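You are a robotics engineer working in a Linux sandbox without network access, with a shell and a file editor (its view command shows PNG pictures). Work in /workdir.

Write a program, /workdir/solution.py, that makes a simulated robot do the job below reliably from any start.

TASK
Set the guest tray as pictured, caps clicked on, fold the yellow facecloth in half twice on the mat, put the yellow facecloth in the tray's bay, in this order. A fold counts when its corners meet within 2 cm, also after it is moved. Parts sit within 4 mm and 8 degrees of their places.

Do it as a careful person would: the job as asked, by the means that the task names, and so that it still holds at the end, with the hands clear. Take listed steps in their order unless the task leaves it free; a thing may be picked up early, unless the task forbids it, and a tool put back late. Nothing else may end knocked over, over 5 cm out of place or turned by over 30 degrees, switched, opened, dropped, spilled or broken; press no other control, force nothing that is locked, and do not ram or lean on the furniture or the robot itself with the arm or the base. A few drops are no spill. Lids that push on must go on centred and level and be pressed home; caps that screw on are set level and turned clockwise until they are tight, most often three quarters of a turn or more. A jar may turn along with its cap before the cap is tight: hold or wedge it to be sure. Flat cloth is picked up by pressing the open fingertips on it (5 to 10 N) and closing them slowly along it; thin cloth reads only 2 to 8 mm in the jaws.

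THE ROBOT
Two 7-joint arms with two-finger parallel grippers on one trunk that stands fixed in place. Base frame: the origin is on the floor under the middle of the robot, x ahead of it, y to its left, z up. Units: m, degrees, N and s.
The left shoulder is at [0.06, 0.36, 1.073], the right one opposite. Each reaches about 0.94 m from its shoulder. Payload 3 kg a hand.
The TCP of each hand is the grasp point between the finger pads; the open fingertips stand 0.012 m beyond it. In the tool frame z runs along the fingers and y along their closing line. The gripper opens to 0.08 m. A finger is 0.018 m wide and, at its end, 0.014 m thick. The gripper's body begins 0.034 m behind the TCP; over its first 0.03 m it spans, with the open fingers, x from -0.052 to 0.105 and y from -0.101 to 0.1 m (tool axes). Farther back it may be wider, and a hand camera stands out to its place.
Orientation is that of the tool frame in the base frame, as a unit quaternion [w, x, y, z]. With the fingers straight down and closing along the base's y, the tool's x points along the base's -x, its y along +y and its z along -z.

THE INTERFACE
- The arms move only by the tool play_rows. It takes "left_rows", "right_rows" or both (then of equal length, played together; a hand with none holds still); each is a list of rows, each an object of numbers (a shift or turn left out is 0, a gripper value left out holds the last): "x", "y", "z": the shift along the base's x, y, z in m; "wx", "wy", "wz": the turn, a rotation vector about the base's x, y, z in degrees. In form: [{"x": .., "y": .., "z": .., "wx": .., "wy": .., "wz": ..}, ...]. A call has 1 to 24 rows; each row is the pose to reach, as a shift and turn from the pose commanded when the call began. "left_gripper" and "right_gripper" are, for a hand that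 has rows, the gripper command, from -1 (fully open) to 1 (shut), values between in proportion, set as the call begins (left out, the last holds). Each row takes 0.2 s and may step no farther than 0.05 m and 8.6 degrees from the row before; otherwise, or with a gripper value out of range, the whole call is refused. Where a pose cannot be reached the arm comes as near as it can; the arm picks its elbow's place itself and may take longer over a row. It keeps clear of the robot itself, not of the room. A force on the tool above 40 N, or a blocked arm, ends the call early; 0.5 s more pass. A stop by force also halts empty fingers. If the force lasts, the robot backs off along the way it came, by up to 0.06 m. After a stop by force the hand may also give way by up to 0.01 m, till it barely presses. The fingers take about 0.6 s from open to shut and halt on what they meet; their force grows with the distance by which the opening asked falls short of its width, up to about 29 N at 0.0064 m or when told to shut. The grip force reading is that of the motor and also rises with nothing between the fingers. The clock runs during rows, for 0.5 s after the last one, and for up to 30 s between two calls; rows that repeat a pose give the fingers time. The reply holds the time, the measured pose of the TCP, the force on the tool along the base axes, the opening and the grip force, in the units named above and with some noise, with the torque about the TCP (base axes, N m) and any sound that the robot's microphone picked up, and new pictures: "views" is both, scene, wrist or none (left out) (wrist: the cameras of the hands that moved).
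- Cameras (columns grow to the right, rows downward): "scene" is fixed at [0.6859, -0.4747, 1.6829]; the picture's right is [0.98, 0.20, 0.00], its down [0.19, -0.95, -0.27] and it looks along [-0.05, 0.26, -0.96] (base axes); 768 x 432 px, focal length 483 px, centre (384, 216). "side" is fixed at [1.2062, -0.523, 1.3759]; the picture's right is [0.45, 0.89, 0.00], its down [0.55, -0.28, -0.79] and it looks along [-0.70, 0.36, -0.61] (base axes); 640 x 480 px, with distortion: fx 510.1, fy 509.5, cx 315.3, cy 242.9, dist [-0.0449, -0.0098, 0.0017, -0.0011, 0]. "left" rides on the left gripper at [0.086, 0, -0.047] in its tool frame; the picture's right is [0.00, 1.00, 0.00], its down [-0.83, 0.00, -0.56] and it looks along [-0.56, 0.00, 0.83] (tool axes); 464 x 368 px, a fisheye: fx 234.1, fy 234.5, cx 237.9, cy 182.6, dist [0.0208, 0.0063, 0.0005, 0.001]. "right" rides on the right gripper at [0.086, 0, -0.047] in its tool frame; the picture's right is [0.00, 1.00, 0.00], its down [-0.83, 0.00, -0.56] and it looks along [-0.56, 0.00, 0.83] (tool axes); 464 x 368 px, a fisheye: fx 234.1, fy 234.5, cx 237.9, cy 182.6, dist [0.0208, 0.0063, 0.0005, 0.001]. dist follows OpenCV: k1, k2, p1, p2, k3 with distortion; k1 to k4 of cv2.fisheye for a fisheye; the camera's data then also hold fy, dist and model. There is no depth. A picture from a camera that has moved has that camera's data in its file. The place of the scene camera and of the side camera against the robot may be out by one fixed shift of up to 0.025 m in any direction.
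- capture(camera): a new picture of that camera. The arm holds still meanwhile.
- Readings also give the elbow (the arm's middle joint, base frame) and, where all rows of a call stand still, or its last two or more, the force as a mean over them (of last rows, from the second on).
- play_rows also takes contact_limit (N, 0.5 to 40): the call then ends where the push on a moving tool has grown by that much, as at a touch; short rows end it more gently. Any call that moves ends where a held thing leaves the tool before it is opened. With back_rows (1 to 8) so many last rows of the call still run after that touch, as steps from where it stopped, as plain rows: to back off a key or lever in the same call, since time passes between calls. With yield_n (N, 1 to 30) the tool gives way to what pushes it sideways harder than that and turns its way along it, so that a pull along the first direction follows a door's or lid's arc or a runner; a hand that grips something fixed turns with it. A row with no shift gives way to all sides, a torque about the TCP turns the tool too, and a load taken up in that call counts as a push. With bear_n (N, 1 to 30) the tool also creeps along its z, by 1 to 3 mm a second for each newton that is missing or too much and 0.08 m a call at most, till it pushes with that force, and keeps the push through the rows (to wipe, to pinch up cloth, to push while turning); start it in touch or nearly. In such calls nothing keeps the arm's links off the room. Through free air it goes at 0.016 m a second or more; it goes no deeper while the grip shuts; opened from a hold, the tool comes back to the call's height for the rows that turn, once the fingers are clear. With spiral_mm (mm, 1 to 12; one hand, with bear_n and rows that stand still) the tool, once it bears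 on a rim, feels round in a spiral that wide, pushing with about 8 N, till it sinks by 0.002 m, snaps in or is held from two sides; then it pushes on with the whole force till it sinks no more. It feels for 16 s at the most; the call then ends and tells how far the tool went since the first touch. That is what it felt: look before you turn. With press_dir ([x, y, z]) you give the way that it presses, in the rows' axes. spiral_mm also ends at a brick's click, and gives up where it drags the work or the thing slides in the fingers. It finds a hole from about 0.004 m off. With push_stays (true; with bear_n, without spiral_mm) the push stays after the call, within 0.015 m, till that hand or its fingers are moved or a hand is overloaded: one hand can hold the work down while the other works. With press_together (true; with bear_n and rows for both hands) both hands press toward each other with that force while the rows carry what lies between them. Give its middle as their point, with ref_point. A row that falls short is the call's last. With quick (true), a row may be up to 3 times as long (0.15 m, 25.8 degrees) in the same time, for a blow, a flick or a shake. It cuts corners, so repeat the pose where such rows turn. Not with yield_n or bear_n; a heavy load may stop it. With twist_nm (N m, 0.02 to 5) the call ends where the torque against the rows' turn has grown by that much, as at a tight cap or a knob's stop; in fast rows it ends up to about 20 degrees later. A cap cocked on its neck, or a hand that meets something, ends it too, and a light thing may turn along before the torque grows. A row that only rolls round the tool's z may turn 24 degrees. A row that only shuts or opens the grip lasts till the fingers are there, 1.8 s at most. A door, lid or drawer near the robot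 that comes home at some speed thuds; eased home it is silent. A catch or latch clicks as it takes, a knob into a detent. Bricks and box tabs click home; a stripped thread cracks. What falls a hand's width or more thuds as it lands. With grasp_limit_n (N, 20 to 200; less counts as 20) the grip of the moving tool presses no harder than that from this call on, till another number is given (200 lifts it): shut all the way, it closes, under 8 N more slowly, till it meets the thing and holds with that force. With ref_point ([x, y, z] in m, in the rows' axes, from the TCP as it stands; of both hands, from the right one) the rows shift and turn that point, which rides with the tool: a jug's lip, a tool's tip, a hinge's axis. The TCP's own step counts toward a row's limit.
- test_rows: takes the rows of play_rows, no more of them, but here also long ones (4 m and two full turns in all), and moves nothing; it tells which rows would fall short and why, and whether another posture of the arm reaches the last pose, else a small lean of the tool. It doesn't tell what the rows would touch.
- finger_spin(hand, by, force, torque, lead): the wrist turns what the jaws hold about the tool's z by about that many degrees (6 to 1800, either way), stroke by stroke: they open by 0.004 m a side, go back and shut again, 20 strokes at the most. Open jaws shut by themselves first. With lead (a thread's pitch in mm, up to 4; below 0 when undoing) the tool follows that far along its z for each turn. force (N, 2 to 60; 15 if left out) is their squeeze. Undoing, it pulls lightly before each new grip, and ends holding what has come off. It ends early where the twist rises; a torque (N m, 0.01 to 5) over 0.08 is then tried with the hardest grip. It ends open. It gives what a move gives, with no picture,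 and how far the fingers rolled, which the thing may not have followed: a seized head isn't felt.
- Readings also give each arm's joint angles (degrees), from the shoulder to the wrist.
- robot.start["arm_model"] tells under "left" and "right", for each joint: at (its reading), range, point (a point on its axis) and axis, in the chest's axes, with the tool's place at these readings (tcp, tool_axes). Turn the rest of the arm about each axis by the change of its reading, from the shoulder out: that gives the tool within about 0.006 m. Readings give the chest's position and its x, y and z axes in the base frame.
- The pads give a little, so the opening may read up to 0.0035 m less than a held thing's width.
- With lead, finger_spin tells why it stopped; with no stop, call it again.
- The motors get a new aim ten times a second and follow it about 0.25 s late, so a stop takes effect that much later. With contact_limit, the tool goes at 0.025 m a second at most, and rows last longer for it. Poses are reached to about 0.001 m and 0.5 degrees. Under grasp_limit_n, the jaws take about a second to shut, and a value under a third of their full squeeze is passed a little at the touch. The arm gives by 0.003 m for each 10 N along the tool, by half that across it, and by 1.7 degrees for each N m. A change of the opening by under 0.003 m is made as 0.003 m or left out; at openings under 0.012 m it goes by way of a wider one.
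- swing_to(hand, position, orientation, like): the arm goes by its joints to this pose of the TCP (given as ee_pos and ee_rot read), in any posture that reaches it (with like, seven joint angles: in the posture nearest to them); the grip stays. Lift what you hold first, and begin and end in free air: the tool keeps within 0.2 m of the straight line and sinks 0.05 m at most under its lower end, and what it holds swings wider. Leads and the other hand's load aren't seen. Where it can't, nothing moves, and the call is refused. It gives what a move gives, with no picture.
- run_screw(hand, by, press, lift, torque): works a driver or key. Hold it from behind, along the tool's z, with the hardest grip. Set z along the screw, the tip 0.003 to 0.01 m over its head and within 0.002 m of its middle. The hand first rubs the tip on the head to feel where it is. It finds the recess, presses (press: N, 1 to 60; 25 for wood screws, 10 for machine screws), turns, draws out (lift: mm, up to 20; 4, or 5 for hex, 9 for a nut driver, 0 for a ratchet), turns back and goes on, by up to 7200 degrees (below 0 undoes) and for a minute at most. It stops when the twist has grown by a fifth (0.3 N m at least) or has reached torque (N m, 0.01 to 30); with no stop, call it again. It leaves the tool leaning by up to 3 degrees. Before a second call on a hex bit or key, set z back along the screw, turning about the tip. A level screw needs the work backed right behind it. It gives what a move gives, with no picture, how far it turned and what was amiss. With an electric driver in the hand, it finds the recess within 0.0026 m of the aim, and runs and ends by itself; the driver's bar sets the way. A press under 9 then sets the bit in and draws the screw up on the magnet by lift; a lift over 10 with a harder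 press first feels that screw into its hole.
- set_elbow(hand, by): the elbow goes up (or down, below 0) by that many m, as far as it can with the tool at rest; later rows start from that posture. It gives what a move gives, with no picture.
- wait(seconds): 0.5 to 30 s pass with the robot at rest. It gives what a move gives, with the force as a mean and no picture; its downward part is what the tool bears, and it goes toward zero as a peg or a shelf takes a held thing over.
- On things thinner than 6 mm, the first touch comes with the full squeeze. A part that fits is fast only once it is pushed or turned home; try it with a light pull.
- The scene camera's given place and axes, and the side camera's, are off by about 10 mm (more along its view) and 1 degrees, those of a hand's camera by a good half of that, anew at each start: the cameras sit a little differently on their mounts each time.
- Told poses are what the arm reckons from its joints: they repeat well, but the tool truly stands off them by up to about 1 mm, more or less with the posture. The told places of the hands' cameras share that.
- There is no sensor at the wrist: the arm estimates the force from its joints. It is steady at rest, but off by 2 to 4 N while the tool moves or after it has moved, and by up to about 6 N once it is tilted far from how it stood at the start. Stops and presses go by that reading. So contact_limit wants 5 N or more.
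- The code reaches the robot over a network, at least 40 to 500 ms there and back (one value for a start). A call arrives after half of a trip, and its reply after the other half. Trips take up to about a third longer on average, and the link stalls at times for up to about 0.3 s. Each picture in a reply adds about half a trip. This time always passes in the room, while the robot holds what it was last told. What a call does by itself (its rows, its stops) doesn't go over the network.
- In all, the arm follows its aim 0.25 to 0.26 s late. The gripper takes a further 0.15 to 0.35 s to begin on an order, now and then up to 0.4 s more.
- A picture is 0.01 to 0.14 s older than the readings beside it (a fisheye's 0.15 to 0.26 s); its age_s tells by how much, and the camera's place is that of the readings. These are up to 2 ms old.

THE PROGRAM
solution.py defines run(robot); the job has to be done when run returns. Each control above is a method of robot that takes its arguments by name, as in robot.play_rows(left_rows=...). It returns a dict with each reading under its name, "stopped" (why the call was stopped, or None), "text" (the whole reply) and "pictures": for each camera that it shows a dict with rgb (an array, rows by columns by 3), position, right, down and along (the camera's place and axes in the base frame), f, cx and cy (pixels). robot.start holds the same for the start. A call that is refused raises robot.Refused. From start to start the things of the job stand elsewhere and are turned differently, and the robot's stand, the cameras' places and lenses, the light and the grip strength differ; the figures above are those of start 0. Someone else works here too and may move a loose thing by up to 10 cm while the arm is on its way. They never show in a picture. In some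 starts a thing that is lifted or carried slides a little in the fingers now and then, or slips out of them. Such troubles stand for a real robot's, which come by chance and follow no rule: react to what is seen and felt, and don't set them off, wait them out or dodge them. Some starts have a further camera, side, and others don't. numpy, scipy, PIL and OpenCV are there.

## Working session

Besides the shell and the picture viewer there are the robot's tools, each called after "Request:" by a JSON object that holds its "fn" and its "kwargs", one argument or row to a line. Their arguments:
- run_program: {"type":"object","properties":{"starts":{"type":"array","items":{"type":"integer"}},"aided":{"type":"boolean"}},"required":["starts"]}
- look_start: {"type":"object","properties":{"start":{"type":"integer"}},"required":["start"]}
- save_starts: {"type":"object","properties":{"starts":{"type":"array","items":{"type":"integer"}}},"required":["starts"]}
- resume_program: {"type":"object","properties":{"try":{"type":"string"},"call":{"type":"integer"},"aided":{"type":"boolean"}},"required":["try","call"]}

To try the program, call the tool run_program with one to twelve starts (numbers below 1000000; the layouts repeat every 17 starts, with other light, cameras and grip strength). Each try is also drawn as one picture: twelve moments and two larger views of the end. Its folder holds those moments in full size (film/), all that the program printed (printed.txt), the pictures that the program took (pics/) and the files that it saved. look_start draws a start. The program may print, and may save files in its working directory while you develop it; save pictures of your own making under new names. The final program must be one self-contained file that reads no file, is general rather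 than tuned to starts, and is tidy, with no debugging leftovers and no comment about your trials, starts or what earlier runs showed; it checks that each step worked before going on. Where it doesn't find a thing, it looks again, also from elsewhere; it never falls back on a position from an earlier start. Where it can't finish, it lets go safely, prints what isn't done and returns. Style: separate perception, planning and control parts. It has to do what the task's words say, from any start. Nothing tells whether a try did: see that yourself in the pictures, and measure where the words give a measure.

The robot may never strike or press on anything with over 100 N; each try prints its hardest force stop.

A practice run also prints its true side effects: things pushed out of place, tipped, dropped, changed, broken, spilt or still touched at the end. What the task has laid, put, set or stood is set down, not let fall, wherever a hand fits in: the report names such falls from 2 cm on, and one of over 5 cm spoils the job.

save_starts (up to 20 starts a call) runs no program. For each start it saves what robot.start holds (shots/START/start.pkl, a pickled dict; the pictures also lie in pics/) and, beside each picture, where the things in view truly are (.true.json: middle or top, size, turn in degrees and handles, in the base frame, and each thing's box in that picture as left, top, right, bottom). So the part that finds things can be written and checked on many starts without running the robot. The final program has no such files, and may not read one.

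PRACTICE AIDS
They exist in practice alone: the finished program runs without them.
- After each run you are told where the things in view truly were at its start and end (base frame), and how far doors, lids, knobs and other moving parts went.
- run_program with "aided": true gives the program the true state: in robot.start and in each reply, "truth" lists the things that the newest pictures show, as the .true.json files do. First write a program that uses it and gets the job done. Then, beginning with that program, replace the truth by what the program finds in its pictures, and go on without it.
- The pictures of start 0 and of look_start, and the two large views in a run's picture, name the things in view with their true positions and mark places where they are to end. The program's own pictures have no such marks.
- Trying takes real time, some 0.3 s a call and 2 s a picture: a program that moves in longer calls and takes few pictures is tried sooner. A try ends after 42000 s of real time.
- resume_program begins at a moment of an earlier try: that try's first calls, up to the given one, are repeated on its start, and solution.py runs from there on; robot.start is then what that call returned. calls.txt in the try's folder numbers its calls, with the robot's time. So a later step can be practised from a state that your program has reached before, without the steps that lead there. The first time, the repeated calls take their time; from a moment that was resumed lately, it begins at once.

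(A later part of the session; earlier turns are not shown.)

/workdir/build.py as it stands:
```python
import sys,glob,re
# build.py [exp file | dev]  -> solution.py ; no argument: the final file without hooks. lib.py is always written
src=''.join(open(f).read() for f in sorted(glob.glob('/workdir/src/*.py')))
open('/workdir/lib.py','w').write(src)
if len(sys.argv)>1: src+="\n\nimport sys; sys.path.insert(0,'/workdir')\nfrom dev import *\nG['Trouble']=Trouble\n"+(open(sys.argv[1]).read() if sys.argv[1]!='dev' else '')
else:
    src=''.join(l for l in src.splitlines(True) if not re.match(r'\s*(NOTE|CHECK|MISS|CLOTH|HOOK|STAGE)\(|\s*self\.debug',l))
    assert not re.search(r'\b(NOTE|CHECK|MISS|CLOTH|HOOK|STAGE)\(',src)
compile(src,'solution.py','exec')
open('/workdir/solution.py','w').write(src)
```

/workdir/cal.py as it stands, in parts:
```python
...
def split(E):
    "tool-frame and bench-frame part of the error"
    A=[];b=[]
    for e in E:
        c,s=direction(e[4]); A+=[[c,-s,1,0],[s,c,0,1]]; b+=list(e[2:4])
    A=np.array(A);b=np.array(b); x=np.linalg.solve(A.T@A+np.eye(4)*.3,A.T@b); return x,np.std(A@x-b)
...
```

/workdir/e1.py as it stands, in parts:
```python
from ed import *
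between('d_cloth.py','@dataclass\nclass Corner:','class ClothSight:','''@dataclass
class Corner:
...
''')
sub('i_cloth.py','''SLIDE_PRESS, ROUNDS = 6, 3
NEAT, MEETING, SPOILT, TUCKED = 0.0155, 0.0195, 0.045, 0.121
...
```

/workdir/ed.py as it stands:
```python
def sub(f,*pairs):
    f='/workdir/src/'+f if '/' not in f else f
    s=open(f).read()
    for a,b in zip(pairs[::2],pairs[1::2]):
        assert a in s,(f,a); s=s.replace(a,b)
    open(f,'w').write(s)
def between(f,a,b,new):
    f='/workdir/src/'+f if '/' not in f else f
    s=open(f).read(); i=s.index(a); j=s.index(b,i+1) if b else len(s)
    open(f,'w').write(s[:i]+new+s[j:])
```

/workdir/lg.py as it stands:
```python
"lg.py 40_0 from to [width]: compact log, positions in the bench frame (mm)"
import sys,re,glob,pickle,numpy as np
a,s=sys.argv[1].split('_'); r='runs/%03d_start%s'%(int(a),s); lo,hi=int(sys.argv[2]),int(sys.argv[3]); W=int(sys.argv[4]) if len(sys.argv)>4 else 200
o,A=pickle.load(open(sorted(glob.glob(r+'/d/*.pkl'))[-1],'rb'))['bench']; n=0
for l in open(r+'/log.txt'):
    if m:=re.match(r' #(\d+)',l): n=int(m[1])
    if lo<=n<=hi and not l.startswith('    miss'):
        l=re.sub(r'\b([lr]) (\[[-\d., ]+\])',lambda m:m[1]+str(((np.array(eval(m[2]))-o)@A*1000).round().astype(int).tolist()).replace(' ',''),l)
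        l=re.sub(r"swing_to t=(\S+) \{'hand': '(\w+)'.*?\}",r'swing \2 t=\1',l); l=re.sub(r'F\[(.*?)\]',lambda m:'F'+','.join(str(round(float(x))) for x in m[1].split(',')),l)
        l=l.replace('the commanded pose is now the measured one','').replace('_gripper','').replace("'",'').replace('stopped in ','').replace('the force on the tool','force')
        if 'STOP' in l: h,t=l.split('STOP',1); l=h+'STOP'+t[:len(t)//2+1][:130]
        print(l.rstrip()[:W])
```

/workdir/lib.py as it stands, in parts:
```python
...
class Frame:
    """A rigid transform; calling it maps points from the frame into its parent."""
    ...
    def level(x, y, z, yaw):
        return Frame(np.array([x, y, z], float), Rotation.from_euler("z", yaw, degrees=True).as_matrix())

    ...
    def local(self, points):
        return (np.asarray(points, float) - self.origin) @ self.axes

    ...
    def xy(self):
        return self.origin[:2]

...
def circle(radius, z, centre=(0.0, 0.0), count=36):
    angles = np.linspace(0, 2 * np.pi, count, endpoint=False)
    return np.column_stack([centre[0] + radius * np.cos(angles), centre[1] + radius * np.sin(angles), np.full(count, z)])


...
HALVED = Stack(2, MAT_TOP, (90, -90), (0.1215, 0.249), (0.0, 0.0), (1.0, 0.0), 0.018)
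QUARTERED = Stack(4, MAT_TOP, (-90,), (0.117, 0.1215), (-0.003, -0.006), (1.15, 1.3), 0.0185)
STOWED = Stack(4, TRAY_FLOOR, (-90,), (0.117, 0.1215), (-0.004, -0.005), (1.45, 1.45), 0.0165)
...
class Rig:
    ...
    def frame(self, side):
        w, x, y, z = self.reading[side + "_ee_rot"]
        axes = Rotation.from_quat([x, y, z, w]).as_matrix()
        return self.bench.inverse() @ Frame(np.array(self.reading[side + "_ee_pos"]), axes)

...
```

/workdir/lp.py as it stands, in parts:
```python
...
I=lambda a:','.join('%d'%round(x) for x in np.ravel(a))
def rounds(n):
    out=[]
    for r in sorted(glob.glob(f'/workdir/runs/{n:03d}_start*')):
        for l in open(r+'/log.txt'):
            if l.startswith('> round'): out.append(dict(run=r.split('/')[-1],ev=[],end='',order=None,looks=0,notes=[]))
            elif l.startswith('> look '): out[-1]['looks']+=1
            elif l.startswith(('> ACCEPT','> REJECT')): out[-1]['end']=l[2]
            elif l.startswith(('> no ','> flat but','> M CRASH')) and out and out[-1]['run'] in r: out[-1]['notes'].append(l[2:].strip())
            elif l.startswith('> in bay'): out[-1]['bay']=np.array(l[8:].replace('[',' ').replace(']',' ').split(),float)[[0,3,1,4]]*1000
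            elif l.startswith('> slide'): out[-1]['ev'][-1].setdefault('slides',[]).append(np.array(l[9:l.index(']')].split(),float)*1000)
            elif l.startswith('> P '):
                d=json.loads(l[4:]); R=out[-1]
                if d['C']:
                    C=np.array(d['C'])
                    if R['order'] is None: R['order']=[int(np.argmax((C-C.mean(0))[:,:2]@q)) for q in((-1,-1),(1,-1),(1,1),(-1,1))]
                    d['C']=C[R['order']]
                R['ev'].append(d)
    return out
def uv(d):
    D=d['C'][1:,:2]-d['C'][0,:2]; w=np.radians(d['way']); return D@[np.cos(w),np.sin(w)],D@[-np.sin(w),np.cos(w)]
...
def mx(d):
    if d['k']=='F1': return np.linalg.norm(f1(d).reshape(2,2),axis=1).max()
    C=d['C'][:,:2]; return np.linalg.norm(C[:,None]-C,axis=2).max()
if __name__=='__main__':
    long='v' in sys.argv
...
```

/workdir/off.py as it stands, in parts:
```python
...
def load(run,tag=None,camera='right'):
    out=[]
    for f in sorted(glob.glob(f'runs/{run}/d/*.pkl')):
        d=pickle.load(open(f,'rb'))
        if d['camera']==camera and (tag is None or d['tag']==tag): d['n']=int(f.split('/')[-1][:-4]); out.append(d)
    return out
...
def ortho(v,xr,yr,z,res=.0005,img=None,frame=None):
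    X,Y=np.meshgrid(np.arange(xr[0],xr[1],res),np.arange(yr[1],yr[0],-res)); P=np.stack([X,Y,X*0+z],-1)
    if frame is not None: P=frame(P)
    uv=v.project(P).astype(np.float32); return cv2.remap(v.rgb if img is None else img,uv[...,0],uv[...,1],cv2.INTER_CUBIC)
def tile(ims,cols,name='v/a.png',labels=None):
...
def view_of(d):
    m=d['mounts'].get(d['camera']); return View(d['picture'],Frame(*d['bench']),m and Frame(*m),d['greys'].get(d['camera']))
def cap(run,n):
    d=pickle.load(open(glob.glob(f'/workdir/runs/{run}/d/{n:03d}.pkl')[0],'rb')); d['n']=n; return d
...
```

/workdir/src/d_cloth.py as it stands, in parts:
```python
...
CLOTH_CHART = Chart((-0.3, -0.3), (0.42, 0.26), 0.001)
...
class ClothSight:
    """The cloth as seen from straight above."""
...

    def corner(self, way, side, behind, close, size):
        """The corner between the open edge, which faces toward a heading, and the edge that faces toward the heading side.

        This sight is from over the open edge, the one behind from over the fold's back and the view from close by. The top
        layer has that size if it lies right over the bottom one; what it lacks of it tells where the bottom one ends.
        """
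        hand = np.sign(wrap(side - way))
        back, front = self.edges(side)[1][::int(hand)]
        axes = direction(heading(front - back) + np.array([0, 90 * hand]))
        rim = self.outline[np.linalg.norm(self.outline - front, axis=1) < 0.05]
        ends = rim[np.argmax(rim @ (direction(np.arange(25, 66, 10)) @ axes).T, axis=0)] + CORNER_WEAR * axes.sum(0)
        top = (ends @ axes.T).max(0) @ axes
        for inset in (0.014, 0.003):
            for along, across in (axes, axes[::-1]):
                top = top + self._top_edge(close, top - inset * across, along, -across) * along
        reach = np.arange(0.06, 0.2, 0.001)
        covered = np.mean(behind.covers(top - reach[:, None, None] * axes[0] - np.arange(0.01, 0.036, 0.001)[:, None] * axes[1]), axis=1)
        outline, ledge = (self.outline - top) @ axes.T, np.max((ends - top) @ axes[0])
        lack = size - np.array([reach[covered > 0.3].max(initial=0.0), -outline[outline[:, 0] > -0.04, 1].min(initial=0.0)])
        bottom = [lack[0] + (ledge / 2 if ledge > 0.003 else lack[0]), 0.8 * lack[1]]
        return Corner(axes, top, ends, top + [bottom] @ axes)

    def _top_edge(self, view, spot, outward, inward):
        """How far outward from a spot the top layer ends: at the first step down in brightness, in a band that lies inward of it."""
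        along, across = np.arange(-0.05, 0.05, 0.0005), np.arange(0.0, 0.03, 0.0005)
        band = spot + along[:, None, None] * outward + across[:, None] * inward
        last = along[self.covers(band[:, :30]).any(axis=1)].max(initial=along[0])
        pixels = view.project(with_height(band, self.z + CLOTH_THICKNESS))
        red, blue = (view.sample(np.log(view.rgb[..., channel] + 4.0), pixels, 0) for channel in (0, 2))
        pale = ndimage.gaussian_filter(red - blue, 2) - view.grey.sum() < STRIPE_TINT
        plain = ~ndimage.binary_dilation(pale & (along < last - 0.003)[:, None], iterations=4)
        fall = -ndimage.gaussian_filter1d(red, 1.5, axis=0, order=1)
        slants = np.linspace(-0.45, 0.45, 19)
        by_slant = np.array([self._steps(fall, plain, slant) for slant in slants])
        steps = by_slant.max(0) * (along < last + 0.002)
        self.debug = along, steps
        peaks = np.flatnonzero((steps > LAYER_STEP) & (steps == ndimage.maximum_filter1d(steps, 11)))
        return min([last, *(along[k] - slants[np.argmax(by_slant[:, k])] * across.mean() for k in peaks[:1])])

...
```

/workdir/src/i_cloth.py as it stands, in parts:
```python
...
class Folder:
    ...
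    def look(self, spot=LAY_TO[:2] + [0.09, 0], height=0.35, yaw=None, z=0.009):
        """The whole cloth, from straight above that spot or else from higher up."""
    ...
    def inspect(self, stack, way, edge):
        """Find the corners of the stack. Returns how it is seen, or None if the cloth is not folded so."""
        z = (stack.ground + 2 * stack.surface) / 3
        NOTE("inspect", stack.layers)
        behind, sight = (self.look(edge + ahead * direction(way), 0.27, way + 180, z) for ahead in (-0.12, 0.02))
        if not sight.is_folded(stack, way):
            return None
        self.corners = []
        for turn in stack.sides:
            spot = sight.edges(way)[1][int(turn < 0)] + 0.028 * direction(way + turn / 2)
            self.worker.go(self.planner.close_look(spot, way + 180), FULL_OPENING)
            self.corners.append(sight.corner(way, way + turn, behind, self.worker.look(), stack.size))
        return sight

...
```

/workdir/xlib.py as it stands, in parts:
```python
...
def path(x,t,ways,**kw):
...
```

View /workdir/v/a.png

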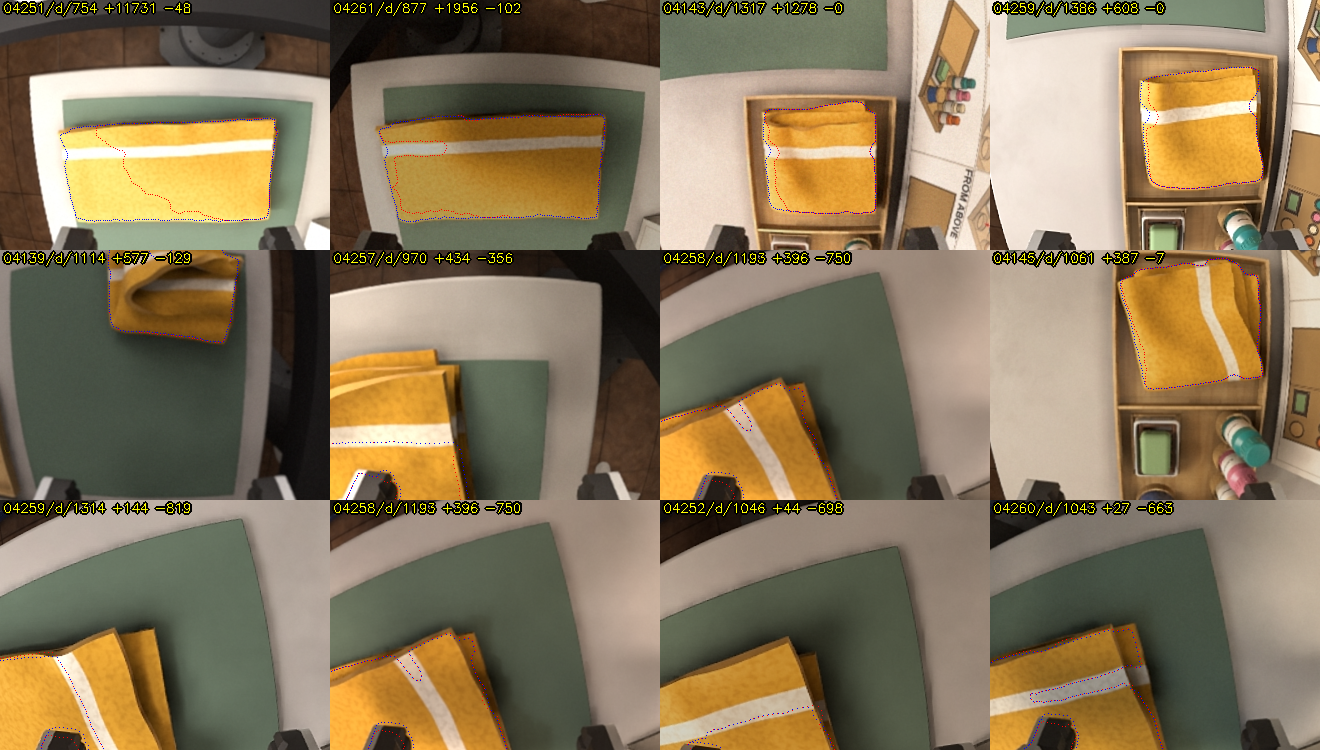

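```bash
cd /workdir && cat > ce.py <<'E'
"ce.py RUN [new] [KEY=val..] [show F1|F2|F3]: evaluate the corner estimator on closed-loop runs -> /tmp/ce.pkl"
from off import *
from lp import *
import os
from multiprocessing import Pool
ST=dict(F1=HALVED,F2=QUARTERED,F3=STOWED)
def prep(a):
    run,d=a; st=ST[d['k']]; z=(st.ground+2*st.surface)/3; S=[]
    for p in d['pics'][:2]:
        s=ClothSight(view_of(cap(run,p)),z); s.stripes=None; s.mask=np.packbits(s.mask); s.view=None; S.append(s)
    return run,d,*S
def ev(a):
    run,d,b,s=a; st=ST[d['k']]
    for x in (b,s): x.mask=np.unpackbits(x.mask)[:np.prod(CLOTH_CHART.xy.shape[:2])].reshape(CLOTH_CHART.xy.shape[:2])>0
    out=[]
    for t,p,k in zip(st.sides,d['pics'][2:],([0,1],[3,2]) if st.layers==2 else ([0,1,2,3],)):
        c=s.corner(d['way'],d['way']+t,b,view_of(cap(run,p)),st); C=d['C'][k]/1000
        out.append(dict(run=run,k=d['k'],j=int(t<0),pic=p,c=c,C=C,z=s.z,outline=s.outline,d=d,dbg=getattr(s,'debug',None),e=(c.top-C[-1,:2])@c.axes.T*1000,eb=(c.under[0]-C[0,:2])@c.axes.T*1000,mx=np.linalg.norm(C[:,None,:2]-C[:,:2],axis=2).max()*1000))
    return out
def show(r,res=.0003):
    v=view_of(cap(r['run'],r['pic'])); C,c=r['C'],r['c']; fr=Frame.level(*C[-1,:2],0,r['d']['way']+90); z=C[-1,2]; x0=-.03 if r['j'] else -.05
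    im=ortho(v,(x0,x0+.08),(-.03,.04),z,res,frame=fr)
    def px(c): p=v.frame.origin+(c-v.frame.origin)*(z-v.frame.origin[2])/(c[2]-v.frame.origin[2]); q=fr.local(p); return (np.array([(q[0]-x0),(.04-q[1])])/res).astype(int)
    for k,p in enumerate(C): cv2.circle(im,px(p),2,(255,0,0),1); cv2.putText(im,str(k+1),px(p)+[-12,3],0,.35,(0,0,255),1)
    cv2.drawMarker(im,px(np.r_[c.top,z]),(0,255,0),0,9); cv2.drawMarker(im,px(np.r_[c.under[0],C[0,2]]),(255,0,255),1,7)
    for e in c.ends: cv2.drawMarker(im,px(np.r_[e,r['z']]),(0,255,255),1,5)
    return im
def run(ns,new=False):
    items=[]
    with Pool(2) as p:
        for n in ns:
            f=f'/tmp/ces{n}.pkl'
            if new or not os.path.exists(f): pickle.dump(p.map(prep,[(R['run'],dict(d,rnd=i)) for i,R in enumerate(rounds(n)) for d in R['ev'] if d['k']!='B' and d['ok'] and mx(d)<45]),open(f,'wb'))
            items+=pickle.load(open(f,'rb'))
        rows=[r for o in p.map(ev,items) for r in o]
    pickle.dump(rows,open('/tmp/ce.pkl','wb')); return rows
def stat(E): m=np.median(E,0); return 'med %s mad %s out5 %s'%(I(m*10),I(14.8*np.median(abs(E-m),0)),I((abs(E-m)>5).sum(0)))
if __name__=='__main__':
    for a in sys.argv:
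        if '=' in a: setattr(lib,a.split('=')[0],eval(a.split('=')[1]))
    rows=run(map(int,sys.argv[1].split(',')),'new' in sys.argv)
    for k,j in(('F1',0),('F1',1),('F2',1),('F3',1)):
        S=[r for r in rows if r['k']==k and r['j']==j]; print(k,j,len(S),'top(.1mm)',stat(np.array([r['e'] for r in S])),'| bottom',stat(np.array([r['eb'] for r in S])),'| gap',stat(np.array([[r['c'].gap*1000-r['mx']] for r in S])))
    if 'show' in sys.argv:
        S=sorted([r for r in rows if r['k'] in sys.argv],key=lambda r:-abs(r['e']).max())[:30:2]; tile([show(r) for r in S],5,labels=['%s %s %d e%s'%(r['run'][9:],r['k'],r['pic'],I(r['e'])) for r in S])
E
python - <<'E'
from ed import *
sub('d_cloth.py','def corner(self, way, side, behind, close, size):','def corner(self, way, side, behind, close, stack):','lack = size - ','lack = stack.size - ')
sub('i_cloth.py','self.worker.look(), stack.size)','self.worker.look(), stack)')
E
python build.py dev; time ./py ce.py 42 show F1 F2 F3
```

```text
F1 0 99 top(.1mm) med -31,15 mad 25,18 out5 7,3 | bottom med -28,-28 mad 35,18 out5 23,4 | gap med 62 mad 31 out5 13
F1 1 99 top(.1mm) med -19,7 mad 20,18 out5 2,2 | bottom med -5,-156 mad 63,25 out5 41,12 | gap med 18 mad 33 out5 11
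F2 1 130 top(.1mm) med -1,-9 mad 14,18 out5 5,3 | bottom med -7,-76 mad 47,49 out5 31,35 | gap med -8 mad 29 out5 25
F3 1 64 top(.1mm) med -7,-8 mad 12,14 out5 0,0 | bottom med -4,-130 mad 42,39 out5 15,17 | gap med -2 mad 25 out5 10
real	1m1.137s
user	1m38.356s
sys	0m10.319s
```

View /workdir/v/a.png

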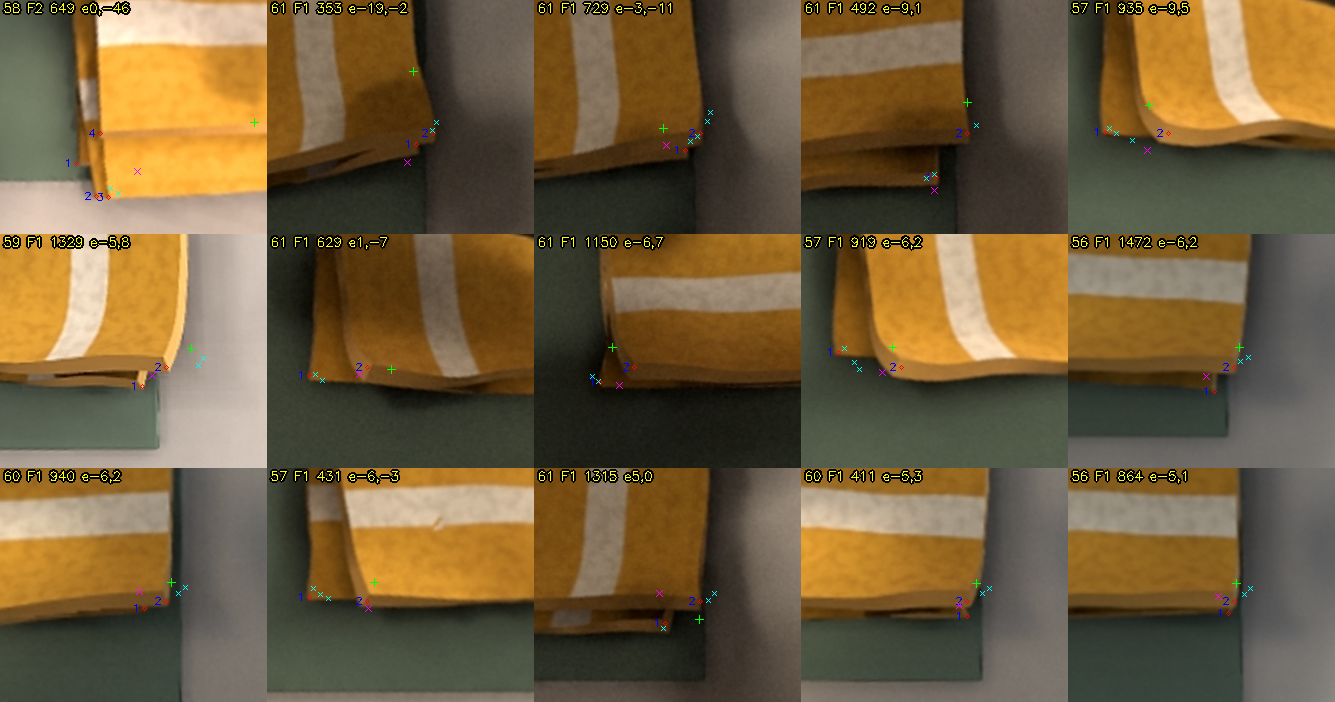

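```bash
cd /workdir && python - <<'E'
from ed import *
sub('d_cloth.py','        self.debug = along, steps\n','','        bottom = [lack[0]','        self.debug = stack.size - lack\n        bottom = [lack[0]')
E
python build.py dev; ./py ce.py 42 >/dev/null; cat > a14.py <<'E'
from off import *
from lp import *
rows=pickle.load(open('/tmp/ce.pkl','rb'))
def fit(nm,X,y):
    X=np.column_stack([X,np.ones(len(y))]); w=np.ones(len(y))
    for _ in range(10): c=np.linalg.lstsq(X*w[:,None],y*w,rcond=None)[0]; e=y-X@c; w=1/np.sqrt(np.maximum(abs(e)/3,1))
    print('  ',nm,c.round(2),'mad %.1f sd %.1f of %.1f'%(1.48*np.median(abs(e)),e.std(),y.std()))
def feats(k,j):
    S=[r for r in rows if r['k']==k and r['j']==j and abs(r['e']).max()<9]
    D=np.array([(r['C'][:,:2]-r['c'].top)@r['c'].axes.T for r in S])*1000; LW=np.array([r['dbg'] for r in S])*1000-[125,250 if k=='F1' else 125]
    E=np.array([(r['c'].ends-r['c'].top)@r['c'].axes.T for r in S])*1000
    return S,D,LW[:,0],LW[:,1],E.max(1),E
if __name__=='__main__':
  for k,j in(('F1',0),('F1',1),('F2',1),('F3',1)):
    S,D,L,W,le,E=feats(k,j); print(k,j,'ends-true max',np.percentile(le-D.max(1),[10,50,90],axis=0).T.ravel().round(1),'L',np.percentile(L,[10,50,90]),'W',np.percentile(W,[10,50,90]).round())
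    fit('u1~L',L,D[:,0,0]); fit('u1~L,le',np.c_[L,le[:,0]],D[:,0,0]); fit('v1~W,le',np.c_[W,le[:,1]],D[:,0,1])
    if k!='F1':
        fit('u2~L,le',np.c_[L,le[:,0]],D[:,1,0]); fit('v2~W,le',np.c_[W,le[:,1]],D[:,1,1]); fit('v3~W,le',np.c_[W,le[:,1]],D[:,2,1]); fit('vmin~W,le',np.c_[W,le[:,1]],D[:,:,1].min(1))
E
./py a14.py
```

```text
F1 0 ends-true max [-7.  -2.5 -0.2 -0.1  3.1  5.3] L [-12.   -5.    1.7] W [ 9. 13. 17.]
   u1~L [-1.18  1.86] mad 2.0 sd 3.6 of 7.4
   u1~L,le [-0.73  0.34  2.54] mad 1.9 sd 3.4 of 7.4
   v1~W,le [-1.19 -0.19  7.09] mad 1.7 sd 2.0 of 4.4
F1 1 ends-true max [-3.8 -1.7  0.2 -4.2 -1.4  0.4] L [-8. -2.  3.] W [1. 6. 9.]
   u1~L [-1.27 -4.99] mad 5.3 sd 4.7 of 8.3
   u1~L,le [-0.93  0.49 -4.91] mad 5.1 sd 4.4 of 8.3
   v1~W,le [-0.08  0.75  4.35] mad 1.7 sd 1.9 of 4.1
F2 1 ends-true max [-3.5 -1.4  0.1 -6.6 -2.9 -0. ] L [-10.  -5.   0.] W [-3.  2.  8.]
   u1~L [-1.51 -2.74] mad 4.6 sd 4.0 of 8.2
   u1~L,le [-1.41  0.16 -4.53] mad 4.3 sd 3.9 of 8.2
   v1~W,le [-1.15 -0.07  5.28] mad 4.0 sd 4.1 of 7.4
   u2~L,le [-0.45  0.7   1.89] mad 3.6 sd 7.7 of 9.5
   v2~W,le [-0.79  0.03 -2.64] mad 3.1 sd 5.1 of 6.7
   v3~W,le [-0.4   0.56  1.54] mad 2.7 sd 4.4 of 5.8
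   vmin~W,le [-0.81  0.   -3.17] mad 3.1 sd 3.8 of 5.9
F3 1 ends-true max [-2.1 -0.8  0.9 -6.5 -2.8  0.6] L [-15.4  -7.   -1. ] W [ 1.  6. 12.]
   u1~L [-1.44 -2.93] mad 3.6 sd 5.0 of 9.5
   u1~L,le [-1.21  0.23 -4.84] mad 3.5 sd 4.7 of 9.5
   v1~W,le [-0.1   0.8   4.01] mad 2.0 sd 3.1 of 4.5
   u2~L,le [ 0.22  1.   -0.88] mad 5.0 sd 7.3 of 10.3
   v2~W,le [-0.21  0.36 -6.45] mad 4.2 sd 4.3 of 4.9
   v3~W,le [-0.69  0.18  0.87] mad 2.2 sd 3.0 of 4.4
   vmin~W,le [-0.31  0.28 -6.23] mad 3.7 sd 3.6 of 4.2
```

```bash
cd /workdir && cat > a15.py <<'E'
from lp import *
import re
for R in rounds(42):
    B=[d for d in R['ev'] if d['k']=='B']; F=[d for d in R['ev'] if d['k']=='F2']
    if not F or R['run'][9:] not in ('56','57','61','54'): continue
    txt=open('runs/'+R['run']+'/log.txt').read(); seg=txt[txt.index(' #%d '%(B[1]['n']+1)):txt.index(' #%d '%F[0]['n'])]
    w=re.search(r"pinched \('right', ([\d.]+), ([\d.]+)",seg); after=seg[w.end():]
    print(R['run'][9:],B[1]['n'],'C1',I(B[1]['C'][0]),'C4',I(B[1]['C'][3]),'w',w[1],w[2],re.findall(r' w([\d.]+)',after)[0],'dC1',I(F[0]['C'][0]-B[1]['C'][0]),'%s/%s'%tuple(map(I,uv(F[0]))),F[0]['pics'][1])
E
python a15.py
```

```text
54 354 C1 -109,-152,6 C4 -112,105,11 w 0.0108 0.0211 7.8 dC1 0,0,0 2,15,-4/-5,9,0 375
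54 488 C1 -118,-154,6 C4 -103,100,8 w 0.0089 0.022 6.5 dC1 0,0,0 5,13,-6/-14,-16,-14 505
54 670 C1 -103,-152,6 C4 -102,105,6 w 0.0073 0.02 6.5 dC1 0,0,0 10,4,-4/7,-3,-1 689
54 934 C1 -106,-154,6 C4 -100,104,6 w 0.0124 0.0203 7.3 dC1 0,0,0 6,1,-12/3,-4,-5 953
54 1135 C1 -119,-152,7 C4 -120,104,12 w 0.0084 0.0223 6.5 dC1 0,0,-1 8,13,0/9,10,1 1152
54 1366 C1 -103,-148,11 C4 -103,111,6 w 0.0113 0.0204 6.2 dC1 -1,1,-3 6,7,-5/6,-3,-2 1383
56 867 C1 -114,-156,6 C4 -106,103,8 w 0.0123 0.0203 7.8 dC1 0,0,0 5,-1,-17/-1,-12,-7 883
56 1072 C1 -123,-154,9 C4 -103,102,9 w 0.0081 0.0195 6.2 dC1 -1,-1,-3 7,-12,-18/-1,-24,-21 1088
56 1299 C1 -131,-153,11 C4 -104,104,9 w 0.0081 0.0193 6.4 dC1 0,0,-3 5,-21,-31/1,-19,-18 1315
56 1475 C1 -135,-156,6 C4 -104,100,12 w 0.0081 0.0195 6.7 dC1 0,0,0 10,-20,-25/3,-18,-15 1491
56 1708 C1 -131,-154,15 C4 -118,101,6 w 0.0076 0.0195 6.2 dC1 -2,0,-6 1,-18,-28/2,-7,-19 1724
56 1870 C1 -109,-155,6 C4 -103,102,8 w 0.012 0.0206 6.7 dC1 0,0,0 10,40,28/4,10,2 1888
57 432 C1 -110,-157,8 C4 -118,101,6 w 0.0086 0.0214 6.5 dC1 0,0,-1 11,1,-10/3,-8,-7 449
57 659 C1 -100,-165,6 C4 -113,89,12 w 0.0138 0.0205 13.0 dC1 0,0,0 3,39,24/-2,5,0 678
57 936 C1 -101,-159,6 C4 -101,96,6 w 0.0101 0.0207 6.5 dC1 0,0,0 8,-2,-7/11,2,3 953
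57 1122 C1 -110,-158,8 C4 -105,99,18 w 0.0086 0.0197 6.8 dC1 0,0,-2 8,29,22/8,-1,5 1141
61 510 C1 -114,-154,14 C4 -108,101,7 w 0.0088 0.0206 7.0 dC1 -2,-1,-8 5,26,11/2,-8,-4 529
61 732 C1 -106,-158,14 C4 -129,99,6 w 0.0119 0.0189 10.1 dC1 -1,0,-5 4,3,-16/4,-3,-7 747
61 882 C1 -106,-154,15 C4 -112,102,6 w 0.014 0.0192 8.8 dC1 -2,-1,-4 4,-21,-33/1,-23,-20 901
61 1151 C1 -102,-159,6 C4 -117,96,7 w 0.0105 0.0192 8.8 dC1 0,0,0 4,10,-8/-7,3,-1 1172
61 1318 C1 -131,-149,16 C4 -109,106,13 w 0.0073 0.0188 6.6 dC1 -3,-1,-10 8,31,26/7,-3,-4 1339
```

```bash
cd /workdir && cat > a16.py <<'E'
from off import *
L=[(56,1088),(56,1315),(56,1491),(56,1888),(57,678),(57,1141),(61,901),(54,689)]
tile([ortho(view_of(cap('042_start%d'%s,n)),(-.17,.05),(-.2,.02),.02,.00067) for s,n in L],4,labels=L)
E
./py a16.py; python lg.py 42_56 1300 1312 170
```

```text
 #1300 n=10 t=2619.0 {right: -0.35} r[-35,89,99] F2,1,0 w54.0 g0  stops so far: 4, the hardest at 50 N
 #1301 n=1 t=2619.8  r[-35,89,83] F1,0,2 w54.0 g0  stops so far: 4, the hardest at 50 N
 #1302 n=4 t=2621.2  r[-35,89,29] F2,-1,2 w54.0 g0  stops so far: 4, the hardest at 50 N
 #1303 n=8 t=2623.4 {bear_n: 12} r[-35,88,21] F-1,0,12 w53.8 g0  stops so far: 4, the hardest at 50 N
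 #1304 n=4 t=2624.8 {bear_n: 12} r[-35,88,21] F-1,0,12 w53.8 g0  stops so far: 4, the hardest at 50 N
 #1305 n=4 t=2626.2 {right: 1.0, bear_n: 12, grasp_limit_n: 29} r[-33,60,19] F2,4,6 w19.0 g0  stops so far: 4, the hardest at 50 N
 #1306 n=4 t=2627.5 {right: 1.0, bear_n: 12, grasp_limit_n: 29} r[-33,60,19] F3,-1,12 w8.1 g29  stops so far: 4, the hardest at 50 N
 #1307 n=1 t=2628.3  r[-33,60,19] F3,-1,13 w8.1 g28  stops so far: 4, the hardest at 50 N
> pinched (right, 0.0081, 0.0193)
 #1308 n=18 t=2632.5  r[-66,-105,40] F4,0,2 w6.4 g29  stops so far: 4, the hardest at 50 N
 #1309 n=5 t=2634.5 {right: 0.25} r[-66,-105,40] F4,0,1 w29.4 g0  stops so far: 4, the hardest at 50 N
 #1310 n=5 t=2636.1  r[-66,-140,98] F3,1,0 w29.4 g0  stops so far: 4, the hardest at 50 N
> inspect 4
 #1311 n=11 t=2638.9 {right: -1.0} r[-67,-74,196] F4,0,0 w79.8 g0  stops so far: 4, the hardest at 50 N
 #1312 n=10 t=2641.5 {right: -1.0} r[-67,26,196] F2,1,0 w79.8 g0  stops so far: 4, the hardest at 50 N
```

View /workdir/v/a.png

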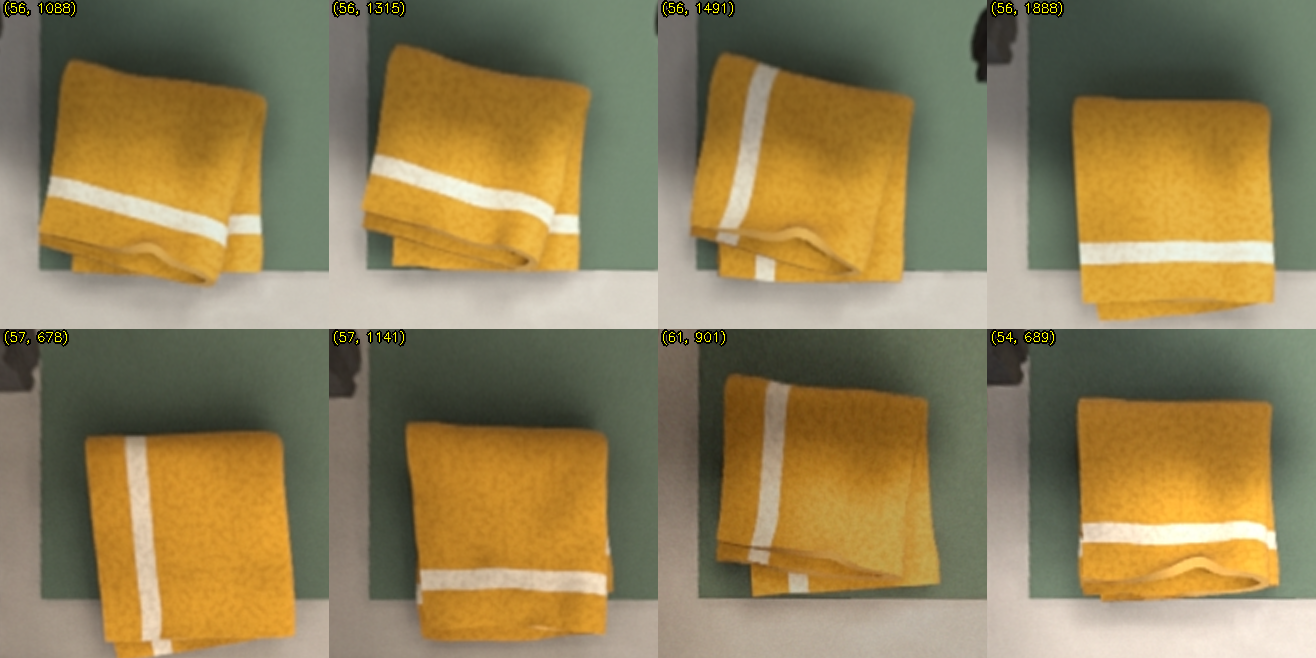

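```bash
cd /workdir && cat > a17.py <<'E'
from lp import *
import re,pickle,glob,sys
def fit(nm,X,y):
    X=np.column_stack([X,np.ones(len(y))]); w=np.ones(len(y))
    for _ in range(20): c=np.linalg.lstsq(X*w[:,None],y*w,rcond=None)[0]; e=y-X@c; w=1/np.sqrt(np.maximum(abs(e)/2,1))
    print('  ',nm,c.round(2),'mad %.1f sd %.1f; before mad %.1f sd %.1f'%(1.48*np.median(abs(e)),e.std(),1.48*np.median(abs(y-np.median(y))),y.std())); return e
X=[];Y=[];N=[]
for R in rounds(int(sys.argv[1])):
    B=[d for d in R['ev'] if d['k']=='B']; F=[d for d in R['ev'] if d['k']=='F2']
    if not F or mx(F[0])>60: continue
    o,A=pickle.load(open('runs/%s/d/%03d.pkl'%(R['run'],F[0]['pics'][0]),'rb'))['bench']
    txt=open('runs/'+R['run']+'/log.txt').read(); seg=txt[txt.index(' #%d '%(B[1]['n']+1)):txt.index(' #%d '%F[0]['n'])]
    pos=lambda s:((np.array(eval(re.search(r' r (\[.*?\])',s)[1]))-o)@A*1000)[:2]
    P=pos(seg[seg.index('bear_n'):]); w=re.search(r"pinched \('right', ([\d.]+)",seg); after=seg[w.end():]; Q=pos(after); C=B[1]['C'][:,:2]
    u=(C[0]-C[3])/np.linalg.norm(C[0]-C[3]); M=np.array([u,[-u[1],u[0]]]); p=M@(P-C[3]); q=M@(Q-C[0]); D=(F[0]['C'][:,:2]-F[0]['C'][0,:2])@M.T
    X.append([*p,*q,float(w[1])*1000,float(re.findall(r' w([\d.]+)',after)[0]),*(M@(C[2]-C[3]))]); Y.append([*D[3],*(D[2]-D[3])]); N.append(R['run'][9:])
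X=np.array(X);Y=np.array(Y); print(X.mean(0).round(1),X.std(0).round(1))
e=fit('u4~pu,qu,w,w2',X[:,[0,2,4,5]],Y[:,0]); e=fit('u4~pu+qu',X[:,0]+X[:,2],Y[:,0]); print(*['%s:%d(%d,%d)'%(n,x,w[4],w[5]) for n,x,w in zip(N,e,X) if abs(x)>9])
fit('v4~pv,qv',X[:,[1,3]],Y[:,1]); fit('v4~dv,du',np.c_[X[:,3]-X[:,1],X[:,0]+X[:,2]],Y[:,1]); fit('u3-u4~vl,pu,w',X[:,[6,0,4]],Y[:,2]);fit('v3-v4~ul',X[:,[7]],Y[:,3])
print('median resid',np.median(Y[:,0]-X[:,0]-X[:,2]),np.median(Y[:,1]-X[:,3]+X[:,1]))
E
python a17.py 42
```

```text
[ 17.7  65.1 -46.9  61.8  10.1   7.6  10.5  -2. ] [3.  3.4 3.4 4.2 1.9 1.7 3.3 4.7]
   u4~pu,qu,w,w2 [ 0.43  0.78  0.21 -0.72 21.72] mad 4.4 sd 11.4; before mad 6.0 sd 11.8
   u4~pu+qu [0.62 7.92] mad 4.8 sd 11.4; before mad 6.0 sd 11.8
56:-9(8,6) 56:-10(7,6) 56:36(12,6) 57:38(13,13) 57:32(8,6) 58:-9(7,6) 59:10(10,8) 59:19(7,6) 60:-9(7,6) 61:23(8,7) 61:-22(14,8) 61:35(7,6) 62:-11(7,6) 63:11(9,8)
   v4~pv,qv [-1.46  1.31  9.59] mad 3.0 sd 2.8; before mad 5.3 sd 6.8
   v4~dv,du [1.32 0.08 2.07] mad 3.1 sd 2.8; before mad 5.3 sd 6.8
   u3-u4~vl,pu,w [-0.78  0.49  0.7   5.12] mad 3.8 sd 4.0; before mad 6.0 sd 5.2
   v3-v4~ul [0.82 2.6 ] mad 2.6 sd 3.2; before mad 4.0 sd 4.9
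median resid 19.68004738925017 -1.1981199104608606
```

```bash
cd /workdir && cat > a18.py <<'E'
exec(open('a17.py').read().split('X=[];Y')[0])
X=[];Y=[]
for R in rounds(int(sys.argv[1])):
    B=[d for d in R['ev'] if d['k']=='B']; F=[d for d in R['ev'] if d['k']=='F1']
    if not F or mx(F[0])>60: continue
    C=B[0]['C'][:,:2]; h=lambda v:np.degrees(np.arctan2(v[1],v[0]))
    g=h(C[3]-C[0])-90; e=h(C[2]-C[1])-90; s=h(C[1]+C[2]-C[0]-C[3]); n=np.linalg.norm
    X.append([g,e-g,s-g,n(C[1]-C[0])-250,n(C[2]-C[3])-250,n(C[3]-C[0])-250,n(C[2]-C[1])-250]); Y.append(f1(F[0]))
X=np.array(X);Y=np.array(Y); print(len(X),X.mean(0).round(1),X.std(0).round(1))
for k,nm in enumerate(('ur','vr','ul','vl')): fit(nm,X,Y[:,k])
E
python a18.py 42
```

```text
69 [-0.6  0.3  0.3  3.2  1.9  1.8  5.1] [2.5 1.5 1.3 3.8 5.5 4.2 3.9]
   ur [-0.27 -4.08 -1.73  1.06 -0.93 -0.06  0.02 -4.71] mad 4.6 sd 8.0; before mad 4.9 sd 8.1
   vr [ -0.38 -16.49   0.6    3.57  -3.72   0.05  -0.09   7.46] mad 2.7 sd 2.7; before mad 3.0 sd 3.3
   ul [-1.230e+00 -3.733e+01  1.430e+00  8.180e+00 -7.680e+00 -1.300e-01
  2.000e-02  5.280e+00] mad 5.7 sd 8.0; before mad 8.1 sd 9.9
   vl [-0.13 -3.19  0.92  0.61 -0.58 -0.12 -0.13 12.07] mad 3.1 sd 3.2; before mad 3.0 sd 3.7
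```

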